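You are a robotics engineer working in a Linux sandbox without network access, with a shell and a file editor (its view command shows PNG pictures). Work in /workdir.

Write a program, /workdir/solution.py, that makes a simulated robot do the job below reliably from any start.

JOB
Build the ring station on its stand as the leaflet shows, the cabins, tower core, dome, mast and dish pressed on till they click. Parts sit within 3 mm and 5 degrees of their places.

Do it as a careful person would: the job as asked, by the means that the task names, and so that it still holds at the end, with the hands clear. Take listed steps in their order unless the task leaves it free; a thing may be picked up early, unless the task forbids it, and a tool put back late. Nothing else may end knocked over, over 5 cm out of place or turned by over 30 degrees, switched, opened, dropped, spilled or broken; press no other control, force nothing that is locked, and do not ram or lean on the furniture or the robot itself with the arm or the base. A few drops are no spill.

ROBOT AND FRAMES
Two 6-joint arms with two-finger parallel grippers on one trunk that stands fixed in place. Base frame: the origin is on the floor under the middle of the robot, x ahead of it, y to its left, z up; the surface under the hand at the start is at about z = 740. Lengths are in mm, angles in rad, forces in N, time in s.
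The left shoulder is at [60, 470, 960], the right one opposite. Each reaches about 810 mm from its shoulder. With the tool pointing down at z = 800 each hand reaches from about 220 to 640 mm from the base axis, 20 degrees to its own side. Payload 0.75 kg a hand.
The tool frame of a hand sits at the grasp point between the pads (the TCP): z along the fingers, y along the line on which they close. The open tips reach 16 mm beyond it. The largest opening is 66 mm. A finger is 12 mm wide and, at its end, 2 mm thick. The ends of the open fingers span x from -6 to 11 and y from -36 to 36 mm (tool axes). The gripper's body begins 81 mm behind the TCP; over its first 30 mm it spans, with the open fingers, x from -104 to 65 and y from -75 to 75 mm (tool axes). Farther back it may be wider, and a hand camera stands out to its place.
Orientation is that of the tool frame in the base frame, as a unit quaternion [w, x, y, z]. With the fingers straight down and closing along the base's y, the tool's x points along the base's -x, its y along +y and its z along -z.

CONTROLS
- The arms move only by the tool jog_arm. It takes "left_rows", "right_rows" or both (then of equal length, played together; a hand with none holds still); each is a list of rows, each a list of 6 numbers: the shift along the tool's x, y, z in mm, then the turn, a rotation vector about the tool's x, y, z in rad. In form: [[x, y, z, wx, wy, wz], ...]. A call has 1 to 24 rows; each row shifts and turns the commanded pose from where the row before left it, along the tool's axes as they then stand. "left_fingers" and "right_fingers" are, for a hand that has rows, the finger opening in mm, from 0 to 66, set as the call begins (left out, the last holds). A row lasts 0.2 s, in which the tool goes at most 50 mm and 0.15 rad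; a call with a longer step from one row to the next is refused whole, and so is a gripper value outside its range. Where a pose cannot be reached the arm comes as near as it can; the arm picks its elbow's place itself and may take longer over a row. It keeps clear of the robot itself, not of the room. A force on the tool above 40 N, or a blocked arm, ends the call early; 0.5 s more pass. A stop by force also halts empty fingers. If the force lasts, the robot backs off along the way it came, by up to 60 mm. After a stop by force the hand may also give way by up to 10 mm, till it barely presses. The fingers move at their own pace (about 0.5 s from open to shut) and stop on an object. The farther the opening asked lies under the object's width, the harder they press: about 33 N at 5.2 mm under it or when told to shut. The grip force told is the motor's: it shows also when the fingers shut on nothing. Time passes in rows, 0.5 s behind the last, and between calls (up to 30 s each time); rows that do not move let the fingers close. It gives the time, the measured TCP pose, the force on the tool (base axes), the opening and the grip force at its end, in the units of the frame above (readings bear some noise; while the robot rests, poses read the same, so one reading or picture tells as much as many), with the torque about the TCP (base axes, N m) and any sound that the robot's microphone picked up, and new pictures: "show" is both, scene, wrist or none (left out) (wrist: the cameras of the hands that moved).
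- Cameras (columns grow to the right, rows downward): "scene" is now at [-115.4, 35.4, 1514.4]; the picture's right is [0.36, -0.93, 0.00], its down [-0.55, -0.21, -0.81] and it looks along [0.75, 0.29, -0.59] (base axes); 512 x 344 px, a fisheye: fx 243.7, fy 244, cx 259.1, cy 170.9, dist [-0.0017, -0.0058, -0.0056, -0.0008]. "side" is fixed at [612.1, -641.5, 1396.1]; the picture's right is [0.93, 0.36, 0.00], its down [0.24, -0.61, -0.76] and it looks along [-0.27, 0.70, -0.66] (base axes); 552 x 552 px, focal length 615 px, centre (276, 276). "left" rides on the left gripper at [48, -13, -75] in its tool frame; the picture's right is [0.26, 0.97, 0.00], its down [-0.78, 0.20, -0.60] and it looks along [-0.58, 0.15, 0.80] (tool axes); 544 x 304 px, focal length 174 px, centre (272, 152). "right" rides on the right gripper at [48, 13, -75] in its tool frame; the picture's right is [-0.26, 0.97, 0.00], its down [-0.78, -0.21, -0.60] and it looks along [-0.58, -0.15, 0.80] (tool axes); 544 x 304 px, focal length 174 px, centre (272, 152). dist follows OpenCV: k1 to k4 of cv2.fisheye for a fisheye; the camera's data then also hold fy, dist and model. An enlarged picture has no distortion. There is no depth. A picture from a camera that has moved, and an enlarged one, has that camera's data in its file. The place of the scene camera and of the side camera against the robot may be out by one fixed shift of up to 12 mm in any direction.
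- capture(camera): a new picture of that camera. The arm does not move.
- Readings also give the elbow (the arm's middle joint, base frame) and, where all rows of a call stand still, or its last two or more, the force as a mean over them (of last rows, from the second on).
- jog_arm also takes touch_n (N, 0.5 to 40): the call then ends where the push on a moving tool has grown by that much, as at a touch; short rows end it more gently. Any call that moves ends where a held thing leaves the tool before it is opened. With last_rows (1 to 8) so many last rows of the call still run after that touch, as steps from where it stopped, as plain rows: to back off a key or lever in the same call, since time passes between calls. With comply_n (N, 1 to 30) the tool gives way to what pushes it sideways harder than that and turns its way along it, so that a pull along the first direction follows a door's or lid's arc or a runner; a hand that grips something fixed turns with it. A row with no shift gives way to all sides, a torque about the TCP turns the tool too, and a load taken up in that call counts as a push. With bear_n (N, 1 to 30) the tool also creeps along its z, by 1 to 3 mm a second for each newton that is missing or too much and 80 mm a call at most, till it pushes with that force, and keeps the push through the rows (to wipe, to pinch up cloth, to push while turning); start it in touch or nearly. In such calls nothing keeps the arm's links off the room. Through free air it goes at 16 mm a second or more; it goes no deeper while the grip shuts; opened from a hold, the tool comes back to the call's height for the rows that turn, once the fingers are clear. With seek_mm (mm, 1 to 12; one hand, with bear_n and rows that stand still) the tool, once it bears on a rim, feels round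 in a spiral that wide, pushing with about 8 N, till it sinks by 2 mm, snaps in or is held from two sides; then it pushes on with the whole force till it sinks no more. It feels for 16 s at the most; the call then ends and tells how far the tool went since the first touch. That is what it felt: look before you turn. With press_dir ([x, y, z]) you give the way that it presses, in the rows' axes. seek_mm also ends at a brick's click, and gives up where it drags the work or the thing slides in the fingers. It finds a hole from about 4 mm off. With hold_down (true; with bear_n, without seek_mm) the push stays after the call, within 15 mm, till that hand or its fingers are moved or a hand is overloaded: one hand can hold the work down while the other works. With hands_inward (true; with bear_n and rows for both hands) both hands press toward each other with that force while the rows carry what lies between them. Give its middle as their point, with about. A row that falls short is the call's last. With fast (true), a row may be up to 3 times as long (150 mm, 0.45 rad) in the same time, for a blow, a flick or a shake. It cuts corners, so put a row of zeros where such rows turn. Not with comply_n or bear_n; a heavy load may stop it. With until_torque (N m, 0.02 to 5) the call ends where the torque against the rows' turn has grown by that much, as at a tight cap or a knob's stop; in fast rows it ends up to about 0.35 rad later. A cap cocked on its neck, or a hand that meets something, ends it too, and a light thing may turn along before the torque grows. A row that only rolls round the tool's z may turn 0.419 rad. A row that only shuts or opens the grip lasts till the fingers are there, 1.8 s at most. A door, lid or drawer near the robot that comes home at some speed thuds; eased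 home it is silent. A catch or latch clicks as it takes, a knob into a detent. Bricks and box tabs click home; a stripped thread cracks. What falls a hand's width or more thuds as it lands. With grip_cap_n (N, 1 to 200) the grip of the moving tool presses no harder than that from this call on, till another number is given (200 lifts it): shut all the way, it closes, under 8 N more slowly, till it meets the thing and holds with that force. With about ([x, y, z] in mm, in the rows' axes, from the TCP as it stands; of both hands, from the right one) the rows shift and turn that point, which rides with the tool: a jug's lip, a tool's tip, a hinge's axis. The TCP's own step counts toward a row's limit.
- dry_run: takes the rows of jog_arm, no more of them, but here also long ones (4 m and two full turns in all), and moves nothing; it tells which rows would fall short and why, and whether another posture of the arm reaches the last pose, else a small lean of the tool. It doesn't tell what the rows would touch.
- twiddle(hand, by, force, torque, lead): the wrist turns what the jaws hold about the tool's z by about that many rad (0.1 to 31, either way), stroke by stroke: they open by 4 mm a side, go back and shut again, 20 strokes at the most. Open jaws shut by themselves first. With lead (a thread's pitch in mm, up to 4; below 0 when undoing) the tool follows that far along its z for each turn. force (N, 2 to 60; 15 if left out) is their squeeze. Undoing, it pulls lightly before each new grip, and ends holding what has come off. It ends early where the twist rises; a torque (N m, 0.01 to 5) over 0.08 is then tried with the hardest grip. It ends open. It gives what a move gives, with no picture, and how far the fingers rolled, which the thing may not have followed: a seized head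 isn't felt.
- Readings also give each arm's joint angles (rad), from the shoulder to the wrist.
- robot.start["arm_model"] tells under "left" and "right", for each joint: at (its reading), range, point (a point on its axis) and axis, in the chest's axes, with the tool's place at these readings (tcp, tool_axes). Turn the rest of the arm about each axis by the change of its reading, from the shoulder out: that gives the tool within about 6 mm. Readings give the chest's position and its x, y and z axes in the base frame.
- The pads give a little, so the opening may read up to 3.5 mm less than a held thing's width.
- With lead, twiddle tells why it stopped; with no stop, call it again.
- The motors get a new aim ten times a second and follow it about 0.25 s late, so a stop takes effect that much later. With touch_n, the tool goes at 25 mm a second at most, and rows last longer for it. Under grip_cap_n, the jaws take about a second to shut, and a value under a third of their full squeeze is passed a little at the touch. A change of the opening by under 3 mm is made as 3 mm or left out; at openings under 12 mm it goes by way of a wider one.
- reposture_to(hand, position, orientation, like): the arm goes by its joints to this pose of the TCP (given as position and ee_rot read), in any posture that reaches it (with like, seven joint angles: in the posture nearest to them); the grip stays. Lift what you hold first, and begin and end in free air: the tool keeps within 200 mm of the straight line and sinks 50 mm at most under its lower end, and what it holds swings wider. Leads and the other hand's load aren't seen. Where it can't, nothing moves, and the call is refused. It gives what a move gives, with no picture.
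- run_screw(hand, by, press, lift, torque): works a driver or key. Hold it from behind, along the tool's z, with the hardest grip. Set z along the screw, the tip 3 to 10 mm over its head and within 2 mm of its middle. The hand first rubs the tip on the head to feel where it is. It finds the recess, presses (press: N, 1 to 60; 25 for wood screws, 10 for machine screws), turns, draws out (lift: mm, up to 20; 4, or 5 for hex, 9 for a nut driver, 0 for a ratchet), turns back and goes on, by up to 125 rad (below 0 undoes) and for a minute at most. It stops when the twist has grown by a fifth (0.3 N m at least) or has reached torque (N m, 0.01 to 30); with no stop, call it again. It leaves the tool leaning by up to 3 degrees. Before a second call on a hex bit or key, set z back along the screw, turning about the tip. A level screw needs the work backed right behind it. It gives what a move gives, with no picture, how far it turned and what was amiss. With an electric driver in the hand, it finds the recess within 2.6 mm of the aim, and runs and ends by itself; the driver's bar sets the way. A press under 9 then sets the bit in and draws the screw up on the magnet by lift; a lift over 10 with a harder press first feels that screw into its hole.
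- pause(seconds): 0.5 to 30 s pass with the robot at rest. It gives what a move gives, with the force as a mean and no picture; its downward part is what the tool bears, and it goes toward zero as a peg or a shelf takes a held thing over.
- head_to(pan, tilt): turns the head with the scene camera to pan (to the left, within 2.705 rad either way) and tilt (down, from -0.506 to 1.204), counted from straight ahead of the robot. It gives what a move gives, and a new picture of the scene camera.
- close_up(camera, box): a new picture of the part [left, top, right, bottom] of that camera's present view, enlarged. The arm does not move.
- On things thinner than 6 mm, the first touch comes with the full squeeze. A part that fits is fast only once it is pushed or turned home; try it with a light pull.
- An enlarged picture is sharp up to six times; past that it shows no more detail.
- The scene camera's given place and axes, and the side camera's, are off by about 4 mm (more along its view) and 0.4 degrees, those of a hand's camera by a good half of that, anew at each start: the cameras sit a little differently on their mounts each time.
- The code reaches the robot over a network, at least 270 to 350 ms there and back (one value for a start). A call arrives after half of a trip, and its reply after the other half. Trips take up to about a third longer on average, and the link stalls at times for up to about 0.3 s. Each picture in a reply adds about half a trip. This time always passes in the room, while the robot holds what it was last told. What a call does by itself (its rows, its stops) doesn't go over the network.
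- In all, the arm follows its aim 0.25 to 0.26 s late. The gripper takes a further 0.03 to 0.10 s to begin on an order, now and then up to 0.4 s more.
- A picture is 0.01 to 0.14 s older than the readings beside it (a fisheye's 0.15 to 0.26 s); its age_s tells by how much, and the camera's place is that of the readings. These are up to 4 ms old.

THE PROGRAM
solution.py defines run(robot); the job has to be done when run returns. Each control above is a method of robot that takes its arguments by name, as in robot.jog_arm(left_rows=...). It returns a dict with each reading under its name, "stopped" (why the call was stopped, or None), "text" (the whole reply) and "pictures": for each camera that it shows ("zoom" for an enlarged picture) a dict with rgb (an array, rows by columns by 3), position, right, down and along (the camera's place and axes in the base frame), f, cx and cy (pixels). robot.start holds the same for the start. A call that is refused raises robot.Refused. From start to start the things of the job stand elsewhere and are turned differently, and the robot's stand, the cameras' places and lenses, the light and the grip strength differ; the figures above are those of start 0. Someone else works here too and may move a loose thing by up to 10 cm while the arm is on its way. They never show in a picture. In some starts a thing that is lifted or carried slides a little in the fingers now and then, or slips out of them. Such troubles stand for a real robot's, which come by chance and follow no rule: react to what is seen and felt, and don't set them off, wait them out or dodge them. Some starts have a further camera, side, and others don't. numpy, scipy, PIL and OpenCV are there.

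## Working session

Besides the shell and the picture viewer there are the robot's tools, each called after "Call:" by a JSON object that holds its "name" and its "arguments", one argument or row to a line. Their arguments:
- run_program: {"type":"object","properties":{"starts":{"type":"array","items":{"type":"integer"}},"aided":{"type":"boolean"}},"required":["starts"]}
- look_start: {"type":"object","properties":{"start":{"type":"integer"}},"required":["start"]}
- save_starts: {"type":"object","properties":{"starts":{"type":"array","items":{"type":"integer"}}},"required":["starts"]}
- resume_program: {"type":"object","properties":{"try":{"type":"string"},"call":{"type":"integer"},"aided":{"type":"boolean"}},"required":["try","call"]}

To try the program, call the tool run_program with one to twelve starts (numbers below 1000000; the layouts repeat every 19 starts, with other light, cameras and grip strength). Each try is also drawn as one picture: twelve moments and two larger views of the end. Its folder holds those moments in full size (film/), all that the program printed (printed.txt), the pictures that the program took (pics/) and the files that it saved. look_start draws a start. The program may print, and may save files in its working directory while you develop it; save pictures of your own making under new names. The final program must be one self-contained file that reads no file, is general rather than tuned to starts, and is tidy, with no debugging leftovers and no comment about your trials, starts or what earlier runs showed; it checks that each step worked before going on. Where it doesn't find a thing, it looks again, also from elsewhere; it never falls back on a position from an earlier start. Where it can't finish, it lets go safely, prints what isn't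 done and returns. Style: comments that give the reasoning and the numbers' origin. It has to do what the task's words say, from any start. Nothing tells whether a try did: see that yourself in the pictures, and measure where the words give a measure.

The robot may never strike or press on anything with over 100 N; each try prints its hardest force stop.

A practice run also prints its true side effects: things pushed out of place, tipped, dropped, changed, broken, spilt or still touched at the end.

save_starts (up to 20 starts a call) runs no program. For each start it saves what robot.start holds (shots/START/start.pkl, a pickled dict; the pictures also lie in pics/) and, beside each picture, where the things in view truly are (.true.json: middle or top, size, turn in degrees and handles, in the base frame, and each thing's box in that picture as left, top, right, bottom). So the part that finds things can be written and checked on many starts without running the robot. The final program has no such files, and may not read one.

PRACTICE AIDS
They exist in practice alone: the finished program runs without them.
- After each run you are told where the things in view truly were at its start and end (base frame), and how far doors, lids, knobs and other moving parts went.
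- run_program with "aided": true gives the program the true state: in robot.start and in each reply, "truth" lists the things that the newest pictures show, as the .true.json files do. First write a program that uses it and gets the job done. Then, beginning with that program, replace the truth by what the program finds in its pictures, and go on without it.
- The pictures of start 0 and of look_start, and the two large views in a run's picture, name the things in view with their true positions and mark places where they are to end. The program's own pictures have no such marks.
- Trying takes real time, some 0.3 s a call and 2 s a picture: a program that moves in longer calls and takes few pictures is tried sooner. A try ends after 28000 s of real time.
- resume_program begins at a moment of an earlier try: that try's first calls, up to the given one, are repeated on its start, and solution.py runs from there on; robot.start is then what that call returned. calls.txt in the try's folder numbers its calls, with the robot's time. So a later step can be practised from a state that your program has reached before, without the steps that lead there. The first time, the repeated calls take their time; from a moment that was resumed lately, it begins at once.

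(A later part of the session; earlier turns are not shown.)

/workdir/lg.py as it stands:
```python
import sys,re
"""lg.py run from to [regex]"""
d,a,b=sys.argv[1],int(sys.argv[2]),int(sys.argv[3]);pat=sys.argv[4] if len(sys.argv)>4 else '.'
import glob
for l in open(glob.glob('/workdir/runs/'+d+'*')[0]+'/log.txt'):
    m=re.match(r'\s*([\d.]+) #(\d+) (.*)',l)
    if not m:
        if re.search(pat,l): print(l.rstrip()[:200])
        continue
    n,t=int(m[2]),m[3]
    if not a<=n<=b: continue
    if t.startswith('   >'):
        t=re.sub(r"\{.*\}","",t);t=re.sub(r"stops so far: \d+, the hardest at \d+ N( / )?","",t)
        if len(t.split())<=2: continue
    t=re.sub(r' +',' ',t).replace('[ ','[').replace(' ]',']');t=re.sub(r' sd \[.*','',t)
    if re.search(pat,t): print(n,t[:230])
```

Call:
{"name": "run_program", "arguments": {
  "starts": [32,30,31,37,15]
}}

```text
start 32: the program ran to its end; ended at 218 s after 125 calls; force stops 0; side effects: none; picture: runs/044_start32/film.png
truly, at the start (base frame, mm): station stand middle [477.0, -59.0, 773.0], turned -92.0 degrees; ring segment middle [550.0, 242.0, 750.0], turned -93.0 degrees; cabin middle [540.0, 129.0, 754.0], turned -93.0 degrees; ring segment middle [492.0, 246.0, 750.0], turned -93.0 degrees; cabin middle [476.0, 132.0, 754.0], turned -93.0 degrees; ring segment middle [435.0, 249.0, 750.0], turned -93.0 degrees; cabin middle [412.0, 136.0, 754.0], turned -93.0 degrees; ring segment middle [377.0, 252.0, 750.0], turned -93.0 degrees; cabin middle [329.0, 195.0, 754.0], turned -10.0 degrees; deck ring middle [472.0, -332.0, 750.0], turned -90.0 degrees; solar panel middle [546.0, -245.0, 785.0], turned -90.0 degrees; solar panel middle [546.0, -335.0, 785.0], turned -90.0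 degrees; tower core middle [501.0, -265.0, 759.0], turned 129.0 degrees; dome middle [410.0, -254.0, 756.0], turned -109.0 degrees; mast middle [277.0, -368.0, 746.0], turned 131.0 degrees; radar dish middle [346.0, -334.0, 754.0], turned 56.0 degrees
truly, at the end (base frame, mm): station stand middle [477.0, -59.0, 773.0], turned -92.0 degrees; ring segment middle [551.0, 242.0, 750.0], turned -93.0 degrees; cabin middle [540.0, 129.0, 754.0], turned -93.0 degrees; ring segment middle [428.0, -6.0, 793.0], turned 43.0 degrees; cabin middle [476.0, 133.0, 754.0], turned -93.0 degrees; ring segment middle [435.0, 249.0, 750.0], turned -93.0 degrees; cabin middle [412.0, 136.0, 754.0], turned -93.0 degrees; ring segment middle [377.0, 252.0, 750.0], turned -93.0 degrees; cabin middle [329.0, 195.0, 754.0], turned -10.0 degrees; deck ring middle [472.0, -332.0, 750.0], turned -90.0 degrees; solar panel middle [546.0, -245.0, 785.0], turned -90.0 degrees; solar panel middle [546.0, -335.0, 785.0], turned -90.0 degrees; tower core middle [501.0, -265.0, 759.0], turned 129.0 degrees; dome middle [410.0, -254.0, 756.0], turned -109.0 degrees; mast middle [277.0, -368.0, 746.0], turned 131.0 degrees; radar dish middle [346.0, -334.0, 754.0], turned 56.0 degrees

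start 30: the program ran to its end; ended at 222 s after 125 calls; force stops 0; side effects: none; picture: runs/044_start30/film.png
truly, at the start (base frame, mm): station stand middle [418.0, -61.0, 773.0], turned -15.0 degrees; ring segment middle [609.0, 189.0, 745.0], turned 63.0 degrees; cabin middle [493.0, 228.0, 754.0], turned 106.0 degrees; ring segment middle [438.0, 237.0, 750.0], turned -89.0 degrees; cabin middle [470.0, 108.0, 754.0], turned 169.0 degrees; ring segment middle [380.0, 236.0, 750.0], turned -89.0 degrees; cabin middle [365.0, 121.0, 754.0], turned -89.0 degrees; ring segment middle [322.0, 235.0, 750.0], turned -89.0 degrees; cabin middle [301.0, 121.0, 754.0], turned -89.0 degrees; deck ring middle [421.0, -349.0, 750.0], turned 79.0 degrees; solar panel middle [496.0, -245.0, 785.0], turned -90.0 degrees; solar panel middle [496.0, -335.0, 785.0], turned -90.0 degrees; tower core middle [415.0, -214.0, 759.0], turned -53.0 degrees; dome middle [298.0, -267.0, 756.0], turned 57.0 degrees; mast middle [415.0, -274.0, 751.0], turned 134.0 degrees; radar dish middle [319.0, -341.0, 754.0], turned -33.0 degrees
truly, at the end (base frame, mm): station stand middle [418.0, -61.0, 773.0], turned -15.0 degrees; ring segment middle [609.0, 189.0, 745.0], turned 63.0 degrees; cabin middle [493.0, 228.0, 754.0], turned 106.0 degrees; ring segment middle [382.0, 2.0, 793.0], turned 30.0 degrees; cabin middle [470.0, 108.0, 754.0], turned 169.0 degrees; ring segment middle [380.0, 236.0, 750.0], turned -89.0 degrees; cabin middle [365.0, 121.0, 754.0], turned -89.0 degrees; ring segment middle [322.0, 235.0, 750.0], turned -89.0 degrees; cabin middle [301.0, 121.0, 754.0], turned -89.0 degrees; deck ring middle [421.0, -349.0, 750.0], turned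 79.0 degrees; solar panel middle [496.0, -245.0, 785.0], turned -90.0 degrees; solar panel middle [496.0, -335.0, 785.0], turned -90.0 degrees; tower core middle [415.0, -214.0, 759.0], turned -53.0 degrees; dome middle [298.0, -267.0, 756.0], turned 57.0 degrees; mast middle [415.0, -274.0, 751.0], turned 134.0 degrees; radar dish middle [319.0, -341.0, 754.0], turned -33.0 degrees

start 31: the program ran to its end; ended at 217 s after 124 calls; force stops 0; side effects: none; picture: runs/044_start31/film.png
truly, at the start (base frame, mm): station stand middle [486.0, -4.0, 773.0], turned 0.0 degrees; ring segment middle [554.0, 273.0, 750.0], turned -90.0 degrees; cabin middle [548.0, 180.0, 754.0], turned 67.0 degrees; ring segment middle [496.0, 273.0, 750.0], turned -90.0 degrees; cabin middle [486.0, 159.0, 754.0], turned -90.0 degrees; ring segment middle [438.0, 273.0, 750.0], turned -90.0 degrees; cabin middle [422.0, 159.0, 754.0], turned -90.0 degrees; ring segment middle [380.0, 272.0, 750.0], turned -90.0 degrees; cabin middle [358.0, 158.0, 754.0], turned -90.0 degrees; deck ring middle [467.0, -295.0, 750.0], turned -85.0 degrees; solar panel middle [533.0, -202.0, 785.0], turned -85.0 degrees; solar panel middle [541.0, -292.0, 785.0], turned -85.0 degrees; tower core middle [482.0, -218.0, 759.0], turned -123.0 degrees; dome middle [330.0, -203.0, 756.0], turned -97.0 degrees; mast middle [552.0, -138.0, 751.0], turned 113.0 degrees; radar dish middle [351.0, -291.0, 754.0], turned -136.0 degrees
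truly, at the end (base frame, mm): station stand middle [486.0, -4.0, 773.0], turned 0.0 degrees; ring segment middle [554.0, 273.0, 750.0], turned -90.0 degrees; cabin middle [548.0, 180.0, 754.0], turned 67.0 degrees; ring segment middle [435.0, 47.0, 793.0], turned 45.0 degrees; cabin middle [486.0, 159.0, 754.0], turned -90.0 degrees; ring segment middle [438.0, 273.0, 750.0], turned -90.0 degrees; cabin middle [422.0, 159.0, 754.0], turned -90.0 degrees; ring segment middle [380.0, 272.0, 750.0], turned -90.0 degrees; cabin middle [358.0, 158.0, 754.0], turned -90.0 degrees; deck ring middle [467.0, -295.0, 750.0], turned -85.0 degrees; solar panel middle [533.0, -202.0, 785.0], turned -85.0 degrees; solar panel middle [541.0, -292.0, 785.0], turned -85.0 degrees; tower core middle [482.0, -218.0, 759.0], turned -123.0 degrees; dome middle [330.0, -203.0, 756.0], turned -97.0 degrees; mast middle [552.0, -138.0, 751.0], turned 113.0 degrees; radar dish middle [351.0, -291.0, 754.0], turned -136.0 degrees

start 37: the program ran to its end; ended at 214 s after 123 calls; force stops 0; side effects: none; picture: runs/044_start37/film.png
truly, at the start (base frame, mm): station stand middle [489.0, 4.0, 773.0], turned -91.0 degrees; ring segment middle [600.0, 276.0, 750.0], turned -90.0 degrees; cabin middle [596.0, 162.0, 754.0], turned -90.0 degrees; ring segment middle [540.0, 294.0, 750.0], turned -97.0 degrees; cabin middle [532.0, 162.0, 754.0], turned -90.0 degrees; ring segment middle [484.0, 276.0, 750.0], turned -90.0 degrees; cabin middle [468.0, 162.0, 754.0], turned -90.0 degrees; ring segment middle [426.0, 276.0, 750.0], turned -90.0 degrees; cabin middle [381.0, 148.0, 754.0], turned -164.0 degrees; deck ring middle [490.0, -291.0, 750.0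], turned 58.0 degrees; solar panel middle [596.0, -189.0, 785.0], turned -91.0 degrees; solar panel middle [595.0, -279.0, 785.0], turned -91.0 degrees; tower core middle [476.0, -194.0, 759.0], turned -139.0 degrees; dome middle [543.0, -204.0, 756.0], turned -180.0 degrees; mast middle [414.0, -303.0, 751.0], turned -154.0 degrees; radar dish middle [360.0, -248.0, 749.0], turned 32.0 degrees
truly, at the end (base frame, mm): station stand middle [489.0, 4.0, 773.0], turned -91.0 degrees; ring segment middle [600.0, 276.0, 750.0], turned -90.0 degrees; cabin middle [596.0, 162.0, 754.0], turned -90.0 degrees; ring segment middle [540.0, 294.0, 750.0], turned -97.0 degrees; cabin middle [532.0, 162.0, 754.0], turned -90.0 degrees; ring segment middle [439.0, 56.0, 793.0], turned 44.0 degrees; cabin middle [468.0, 162.0, 754.0], turned -90.0 degrees; ring segment middle [426.0, 276.0, 750.0], turned -90.0 degrees; cabin middle [381.0, 148.0, 754.0], turned -164.0 degrees; deck ring middle [490.0, -291.0, 750.0], turned 58.0 degrees; solar panel middle [596.0, -189.0, 785.0], turned -91.0 degrees; solar panel middle [595.0, -279.0, 785.0], turned -91.0 degrees; tower core middle [476.0, -194.0, 759.0], turned -139.0 degrees; dome middle [543.0, -204.0, 756.0], turned -180.0 degrees; mast middle [414.0, -303.0, 751.0], turned -154.0 degrees; radar dish middle [360.0, -248.0, 749.0], turned 32.0 degrees

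start 15: the program ran to its end; ended at 218 s after 122 calls; force stops 0; side effects: none; picture: runs/044_start15/film.png
truly, at the start (base frame, mm): station stand middle [429.0, -14.0, 773.0], turned -92.0 degrees; ring segment middle [551.0, 294.0, 750.0], turned -90.0 degrees; cabin middle [548.0, 180.0, 754.0], turned -90.0 degrees; ring segment middle [493.0, 293.0, 750.0], turned -90.0 degrees; cabin middle [484.0, 179.0, 754.0], turned -90.0 degrees; ring segment middle [435.0, 293.0, 750.0], turned -90.0 degrees; cabin middle [420.0, 179.0, 754.0], turned -90.0 degrees; ring segment middle [377.0, 292.0, 750.0], turned -90.0 degrees; cabin middle [334.0, 187.0, 754.0], turned 31.0 degrees; deck ring middle [484.0, -293.0, 750.0], turned -72.0 degrees; solar panel middle [540.0, -196.0, 785.0], turned -92.0 degrees; solar panel middle [537.0, -286.0, 785.0], turned -92.0 degrees; tower core middle [507.0, -197.0, 759.0], turned -48.0 degrees; dome middle [428.0, -194.0, 756.0], turned -127.0 degrees; mast middle [379.0, -266.0, 751.0], turned 143.0 degrees; radar dish middle [341.0, -345.0, 749.0], turned 17.0 degrees
truly, at the end (base frame, mm): station stand middle [429.0, -14.0, 773.0], turned -92.0 degrees; ring segment middle [380.0, 39.0, 793.0], turned 43.0 degrees; cabin middle [548.0, 180.0, 754.0], turned -90.0 degrees; ring segment middle [493.0, 293.0, 750.0], turned -90.0 degrees; cabin middle [484.0, 179.0, 754.0], turned -90.0 degrees; ring segment middle [435.0, 293.0, 750.0], turned -90.0 degrees; cabin middle [420.0, 179.0, 754.0], turned -90.0 degrees; ring segment middle [377.0, 292.0, 750.0], turned -90.0 degrees; cabin middle [334.0, 187.0, 754.0], turned 31.0 degrees; deck ring middle [484.0, -293.0, 750.0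], turned -72.0 degrees; solar panel middle [540.0, -196.0, 785.0], turned -92.0 degrees; solar panel middle [537.0, -286.0, 785.0], turned -92.0 degrees; tower core middle [507.0, -197.0, 759.0], turned -48.0 degrees; dome middle [428.0, -194.0, 756.0], turned -127.0 degrees; mast middle [379.0, -266.0, 751.0], turned 143.0 degrees; radar dish middle [341.0, -345.0, 749.0], turned 17.0 degrees
```

```bash
cd /workdir; ls; wc -l src/*.py; cat dev/build.py; cat solution.py; python3 lg.py 044_start32 0 100 'eye|stand moved'
```

```text
__pycache__
dev
lg.py
mont.py
pics
runs
shots
showtruth.py
solution.py
src
start0
   200 src/a_geo.py
   128 src/b_models.py
   297 src/c_vis.py
   281 src/d_arm.py
   436 src/e_scene.py
   432 src/f_plan.py
   210 src/g_job.py
   617 src/h_build.py
  2601 total
"""dev only: joins src into one file"""
import re,sys
parts=[]
for n in 'a_geo b_models c_vis d_arm e_scene f_plan g_job h_build'.split():
    s=open('/workdir/src/%s.py'%n).read()
    s=re.sub(r'^from [a-h]_\w+ import \*\n','',s,flags=re.M)
    s=''.join(l for l in s.splitlines(True) if '#DEBUG' not in l)
    parts.append(s.strip('\n')+'\n')
s='\n\n'.join(parts)
s=re.sub(r'\n{4,}','\n\n\n',s)
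open(sys.argv[1] if len(sys.argv)>1 else '/workdir/solution.py','w').write(s)
import sys; sys.path[:0]=['/workdir/src','/workdir/dev']
import devrun
def run(robot): devrun.run(robot,most=4,stop=lambda b,n:len(b.scene.built)>=1)
35 eye match 0.96 [-1.74 3.56 3.64] [0.55 -0.06 0.06]
39 stand moved [0.03 -0.1 0. 0. 0. 0.] [-0.43 -0.18 0.05 1.6 -1.01 1.11] [0.55 -0.06 1.06] [4.3 -2.1 -3.31] [1.18 -3.5 -3.7]
63 eye match 0.98 [-1.62 0.03 3.5] [-0.15 0.14 0.3]
66 stand moved [-0.16 0.2 0. 0. 0. -0.] [-0.05 0.11 -0.11 -0.15 -0.48 0.08] [-0.15 0.14 1.3] [4.08 -1.56 -3.31] [1.76 -0.17 -3.8]
```

```bash
cd /workdir; cat src/a_geo.py src/b_models.py
```

```text
from functools import lru_cache
from itertools import product

import numpy as np
import cv2
from scipy.optimize import least_squares
from scipy.spatial.transform import Rotation

cv2.setNumThreads(1)

# ---------------------------------------------------------------------------------------------
# Poses (4 x 4 matrices, mm and rad)
# ---------------------------------------------------------------------------------------------

inv = np.linalg.inv
norm = np.linalg.norm
rad = np.radians
PI = np.pi
EYE = np.eye(3)
UP = np.array([0., 0., 1.])


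def turn(v):
    return cv2.Rodrigues(np.array(v, float))[0]


def turn_of(R):
    return Rotation.from_matrix(R[:3, :3]).as_rotvec()


def pose(R=EYE, p=(0, 0, 0)):
    T = np.eye(4)
    T[:3, :3], T[:3, 3] = R, p
    return T


def shift(x, y, z):
    return pose(EYE, (x, y, z))


def about_x(a):
    return pose(turn([a, 0, 0]))


def about_y(a):
    return pose(turn([0, a, 0]))


def about_z(a):
    return pose(turn([0, 0, a]))


def carry(T, P):
    return np.asarray(P, float) @ T[:3, :3].T + T[:3, 3]


def unit(v):
    return v / np.maximum(norm(v, axis=-1, keepdims=True), 1e-12)


def nudge(T, d):
    """T after the shift d[:3] and the turn d[3:] in its own frame."""
    return T @ pose(turn(d[3:]), d[:3])


def apart(A, B):
    """The shift and turn, in A's frame, that lead from A to B."""
    D = inv(A) @ B
    return np.r_[D[:3, 3], turn_of(D)]


def differ(A, B, mm, degrees):
    d = apart(A, B)
    return norm(d[:3]) > mm or norm(d[3:]) > rad(degrees)


def angle(a, b):
    return np.arctan2(norm(np.cross(a, b)), np.dot(a, b))


def ball(centre, radius):
    return centre + radius * np.r_[EYE, -EYE]


def doubt(T, mm, degrees, axes=EYE):
    """The covariance of a nudge of T, from standard deviations along and about the given axes."""
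    R = np.kron(np.eye(2), T[:3, :3].T @ axes)
    return R @ np.diag(np.r_[np.ones(3) * mm, np.ones(3) * rad(degrees)] ** 2) @ R.T


def doubt_from(T, source, mm, degrees):
    """The covariance of a nudge of T that comes from shifts of the pose source and turns about it."""
    X = inv(T) @ source
    A = np.kron(np.eye(2), X[:3, :3])
    A[:3, 3:] = np.cross(X[:3, 3], X[:3, :3].T).T
    return A @ doubt(pose(), mm, degrees) @ A.T


# ---------------------------------------------------------------------------------------------
# Solids
# ---------------------------------------------------------------------------------------------

class Shape:
    """A solid as its edges and its triangles.

    An edge is two points and the normals of the two faces that meet there. A sharp edge shows
    whenever one of these faces does, a smooth one only where it is part of the outline.
    paint numbers each edge's colour in TINTS; 0 stands for any colour."""

    def __init__(self, ends=(), normals=(), sharp=(), tris=(), paint=0):
        self.ends = np.array(ends, float).reshape(-1, 2, 3)
        self.normals = np.array(normals, float).reshape(-1, 2, 3)
        self.sharp = np.array(sharp, bool)
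        self.tris = np.array(tris, float).reshape(-1, 3, 3)
        self.paint = np.zeros(len(self.ends), int) + paint

    def __add__(self, o):
        return Shape(np.r_[self.ends, o.ends], np.r_[self.normals, o.normals], np.r_[self.sharp, o.sharp],
                     np.r_[self.tris, o.tris], np.r_[self.paint, o.paint])

    def at(self, T):
        return Shape(carry(T, self.ends), self.normals @ T[:3, :3].T, self.sharp, carry(T, self.tris), self.paint)

    def painted(self, paint):
        return Shape(self.ends, self.normals, self.sharp, self.tris, paint)

    def without(self, drop):
        """Less the edges whose middle points drop() picks: seams inside a flush joint."""
        keep = ~drop(self.ends.mean(1))
        return Shape(self.ends[keep], self.normals[keep], self.sharp[keep], self.tris, self.paint[keep])

    def skin(self, step):
        """Points all over the surface, about step apart."""
        out = []
        for a, b, c in self.tris:
            n = int(max(norm(b - a), norm(c - a), norm(c - b)) / step * 1.5) + 1
            i, j = np.nonzero(np.add.outer(np.arange(n + 1), np.arange(n + 1)) <= n)
            out.append(a + np.outer(i / n, b - a) + np.outer(j / n, c - a))
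        P = np.concatenate(out)
        return P[np.unique(np.round(P / step), axis=0, return_index=True)[1]]


def join(shapes):
    return sum(shapes, Shape())


def loft(rings, sharp_rings, cap=None):
    """The skin over closed polygons of equal count, anticlockwise and listed upward."""
    V = np.array(rings, float)
    W = np.roll(V, -1, 1)
    N = unit(np.cross(W[1:] - V[:-1], V[1:] - W[:-1]))
    n = V.shape[1]
    ends, normals, sharp = [], [], []
    around = [np.tile(-UP, (n, 1)), *N, np.tile(UP, (n, 1))]
    for i in range(len(V)):
        ends += zip(V[i], W[i])
        normals += zip(around[i], around[i + 1])
        sharp += [i in sharp_rings] * n
    for i in range(len(N)):
        if np.abs(N[i][:, 2]).min() < .999:
            before = np.roll(N[i], 1, 0)
            ends += zip(V[i], V[i + 1])
            normals += zip(before, N[i])
            sharp += list((before * N[i]).sum(1) < .8)
    sides = np.r_[np.stack([V[:-1], W[:-1], W[1:]], 2), np.stack([V[:-1], W[1:], V[1:]], 2)]
    cap = np.array(cap or [(0, k, k + 1) for k in range(1, n - 1)])
    return Shape(ends, normals, sharp, np.r_[sides.reshape(-1, 3, 3), V[0][cap[:, ::-1]], V[-1][cap]])


def circle(r, z, n=40):
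    a = np.arange(n) * 2 * PI / n
    r = r * 2 / (1 + np.cos(PI / n))        # the polygon straddles the true circle
    return np.c_[r * np.cos(a), r * np.sin(a), np.full(n, z)]


def rectangle(x0, x1, y0, y1, z):
    return [(x0, y0, z), (x1, y0, z), (x1, y1, z), (x0, y1, z)]


def lathe(profile, n=40, smooth=()):
    """A turned part from its (radius, height) outline; the rings in smooth are no creases."""
    return loft([circle(r, z, n) for r, z in profile], set(range(len(profile))) - set(smooth))


def prism(outline, z0, z1, cap=None):
    return loft([[(x, y, z) for x, y in outline] for z in (z0, z1)], {0, 1}, cap)


def block(x0, x1, y0, y1, z0, z1):
    return loft([rectangle(x0, x1, y0, y1, z) for z in (z0, z1)], {0, 1})


def mark(outline, normal=UP):
    """A closed line on a face: a window, a printed cell, the mouth of a hole."""
    P = np.array(outline, float)
    return Shape(list(zip(P, np.roll(P, -1, 0))), [(normal, normal)] * len(P), [True] * len(P))


def wall_mark(x0, x1, z0, z1, y):
    return mark([(x0, y, z0), (x1, y, z0), (x1, y, z1), (x0, y, z1)], (0, np.sign(y), 0))
from a_geo import *

# ---------------------------------------------------------------------------------------------
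# The things of the job, and the fingers
# ---------------------------------------------------------------------------------------------

# A colour as log(red / blue) and log(green / sqrt(red blue)), which shade leaves alone, and how far
# each may stray with the light and the camera's cast.
GREY, WHITE, ORANGE, BLUE, RED, YELLOW, NAVY, SLATE = range(1, 9)
TINTS = {GREY: (-.1, 0, .27, .12), WHITE: (0, 0, .25, .12), ORANGE: (1.55, .1, .7, .22), BLUE: (-1.35, 0, .6, .25),
         RED: (1.2, -.5, .8, .3), YELLOW: (1.5, .52, .75, .22), NAVY: (-.6, -.17, .6, .14), SLATE: (-.42, .04, .25, .12)}

# The things' sizes (mm) are measured from enlarged pictures of them.


def stand_shape():
    """A round foot, a hub with its centre peg, four arms with two pegs each, and the two panel slots."""
    top, under, half, hub = 48, 40.45, 8, 22
    root, neck = np.sqrt(hub ** 2 - half ** 2), 68.15
    arm = prism([(root, -half), (neck, -half), (neck, half), (root, half)], under, top)
    arm = arm.without(lambda m: (m[:, 0] > neck - .01) | (m[:, 0] < root + .01) & (np.abs(m[:, 1]) < half - .01))
    pad = prism([(neck, -22.75), (90.3, -22.75), (90.3, 22.75), (neck, 22.75), (neck, half), (neck, -half)], 40.5, top)
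    pad = pad.without(lambda m: (m[:, 0] < neck + .01) & (np.abs(m[:, 1]) < half - .01))
    peg = lathe([(2.45, top), (2.45, 65.8), (1.25, 67)], 16)
    arm = arm + pad + peg.at(shift(80, 12, 0)) + peg.at(shift(80, -12, 0))
    slot = block(34.1, 61.85, -5.85, 5.85, top, 60) + mark(rectangle(37.3, 58.7, -2.6, 2.6, 60))
    return (join(arm.at(about_z(k * PI / 2)) for k in range(4)) + slot + slot.at(about_z(PI))
            + lathe([(hub, under), (hub, top)], 64).without(lambda m: np.abs(m[:, :2]).min(1) < half)
            + lathe([(4.93, top), (4.93, 60.8), (3.73, 62)], 24) + lathe([(60, 0), (60, 9)], 64))


def segment_shape():
    """A quarter of the ring, with a hole at either end and four windows. Its origin is on the 80 mm circle."""
    n, top = 20, 9.5
    a = np.linspace(-.7575, .7575, n + 1)
    rim = np.c_[np.cos(a), np.sin(a)]
    cap = [t for k in range(n) for t in ((k, k + 1, 2 * n - k), (k, 2 * n - k, 2 * n + 1 - k))]
    shape = prism(np.r_[89.1 * rim, 72.2 * rim[::-1]], 0, top, cap)
    for y in (48.08, -48.08):
        shape += mark(circle(2.7, top, 20) + (65.2, y, 0)) + mark(circle(2.7, 0, 20) + (65.2, y, 0), -UP)
    shape += join(mark(rectangle(77.4, 84.2, -5.4, 5.4, top)).at(about_z(k * 16.7 / 80)) for k in (-1.5, -.5, .5, 1.5))
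    return shape.at(shift(-80, 0, 0))


def cabin_shape():
    """A brick with three windows a side and eight studs."""
    windows = join(wall_mark(x - 3, x + 3, 8.3, 13.2, y) for x in (-12, 0, 12) for y in (9.95, -9.95))
    stud = lathe([(2.4, 17.55), (2.4, 19.2)], 12)
    return block(-20.75, 20.75, -9.85, 9.85, 0, 17.55) + windows + join(stud.at(shift(x, y, 0)) for x in (-12, -4, 4, 12) for y in (-4, 4))


def core_shape():
    grooves = [p for z in (10.5, 33.5) for p in ((14, z - 2.5), (13, z - 1.5), (13, z + 1.5), (14, z + 2.5))]
    return lathe([(14, 0), *grooves, (14, 44), (4.93, 44), (4.93, 61.8), (3.73, 63)], 32) + mark(circle(6.2, 0), -UP)


def dome_shape():
    cap = [(17 * np.cos(a), 10 + 14 * np.sin(a)) for a in np.linspace(0, 1.38, 9)]
    return lathe([(17, 0), *cap], 36, range(1, 10)) + mark(circle(3.2, 23.5, 20)) + mark(circle(6.2, 0), -UP)


def panel_shape():
    """A plate with eight cells on a white ground on either face, and its tab."""
    plate = block(-16, 16, -1.5, 1.5, 20, 76)
    for y in (1.6, -1.6):
        plate += wall_mark(-15.2, 15.2, 20.9, 75.3, y)
        plate += join(wall_mark(x - 6.6, x + 6.6, z - 6.1, z + 6.1, y) for x in (-7.175, 7.175) for z in (27.66, 41.32, 54.98, 68.64))
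    return plate.painted(NAVY) + block(-10, 10, -1.5, 1.5, 0, 20).painted(GREY)


def tray_shape(x, y):
    """A floor 5 mm thick, x and y to either side of its middle, inside a low rim."""
    wall, top = 2.7, 8.8
    outer = block(-x, x, -y, y, 0, top)
    body = join([block(-x, x, -y, y, 0, 5), block(-x, wall - x, -y, y, 0, top), block(x - wall, x, -y, y, 0, top),
                 block(-x, x, -y, wall - y, 0, top), block(-x, x, y - wall, y, 0, top)])
    inner = join(mark(rectangle(wall - x, x - wall, wall - y, y - wall, z)) for z in (5.05, top))
    return Shape(outer.ends, outer.normals, outer.sharp, body.tris) + inner


def tower_tray_shape():
    """The tray with its pegs for the deck, the dome and the dish, the mast's socket and the panels' holders."""
    pegs = join(lathe([(r, 5), (r, top)], 16).at(shift(x, y, 0)) for x, y, r, top in ((26, 50.5, 4.7, 14.5), (-69, 56, 4.7, 13.5), (-69, -57, 2.3, 11)))
    holders = join(block(89.5, 104.5, y - 15.6, y + 15.6, 5, 17.5) for y in (45, -45))
    return tray_shape(130, 99.5) + pegs + block(-92, -76, -8, 8, 5, 17) + holders


def leaflet_shape():
    """A board that leans back by 30 degrees; two of its printed frames tell its front."""
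    frames = [mark([(-.1, y0, 8.3), (-.1, y1, 8.3), (-.1, y1, 96), (-.1, y0, 96)], (-1, 0, 0)) for y0, y1 in ((-203.7, -52.5), (100.3, 203.7))]
    return (block(0, 4, -212, 212, 0, 310) + join(frames)).at(about_y(.524))


SHAPES = {
    'stand': stand_shape().painted(GREY),
    'ring_tray': tray_shape(140, 119.5).painted(SLATE),
    'tower_tray': tower_tray_shape().painted(SLATE),
    'leaflet': leaflet_shape(),
    'segment': segment_shape().painted(WHITE),
    'cabin': cabin_shape().painted(ORANGE),
    'core': core_shape().painted(GREY),
    'deck': (lathe([(24, 0), (25, 1), (25, 8), (22, 10)], 48, (1, 3)) + mark(circle(6.2, 10)) + mark(circle(6.2, 0), -UP)).painted(BLUE),
    'dome': dome_shape().painted(WHITE),
    'mast': lathe([(1.5, 0), (2.4, .9), (2.4, 9), (7, 9), (7, 11), (4.8, 13), (4.8, 31), (3.8, 35), (2.4, 35), (2.4, 41.1), (1.5, 42)],
                  24, (6,)).painted(RED),
    'dish': lathe([(7, 0), (7, 7), (18, 14), (18, 18), (16.7, 18), (2, 11), (1.3, 11), (1.3, 17)], 36, (5, 6)).painted(YELLOW),
    'panel': panel_shape()}
# The head camera resolves about a millimetre, so studs and grooves only blur its matches.
SKETCHES = dict(SHAPES,
                ring_tray=SHAPES['ring_tray'].without(lambda m: (np.abs(m[:, :2]) < (139, 119)).all(1)),
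                tower_tray=SHAPES['tower_tray'].without(lambda m: (np.abs(np.abs(m[:, :2]) - (127.3, 96.8)) < .01).any(1)),
                cabin=SHAPES['cabin'].without(lambda m: (m[:, 2] > 17) & (np.abs(m[:, :2]) < (18, 8)).all(1)),
                core=(lathe([(14, 0), (14, 44), (4.9, 44), (4.9, 63)], 32) + mark(circle(6.2, 0), -UP)).painted(GREY),
                mast=lathe([(2.4, 0), (2.4, 9), (7, 9), (4.8, 13), (4.8, 34), (2.4, 35), (2.4, 42)], 16, range(7)).painted(RED))


def fingers(opening):
    """The two fingers in the tool's frame; only their tapering ends have edges to be fitted."""
    out = Shape()
    for side in (1, -1):
        def section(x0, x1, y0, y1, z):
            return rectangle(x0, x1, *sorted((side * (y0 + opening / 2), side * (y1 + opening / 2))), z)
        knee = section(-19.5, 19.3, 4.9, 24.2, -37)
        end = loft([knee, section(-1.1, 8.4, 0, 2.4, 15.6)], ()).without(lambda m: m[:, 2] < -36)
        end.sharp[:] = False
        root = loft([section(-19, 19, 8, 28, -81), section(-19, 25, 8, 29, -58), section(-17, 22.5, 8, 29, -48), knee], ())
        out = out + end + Shape(tris=root.tris)
    return out
```

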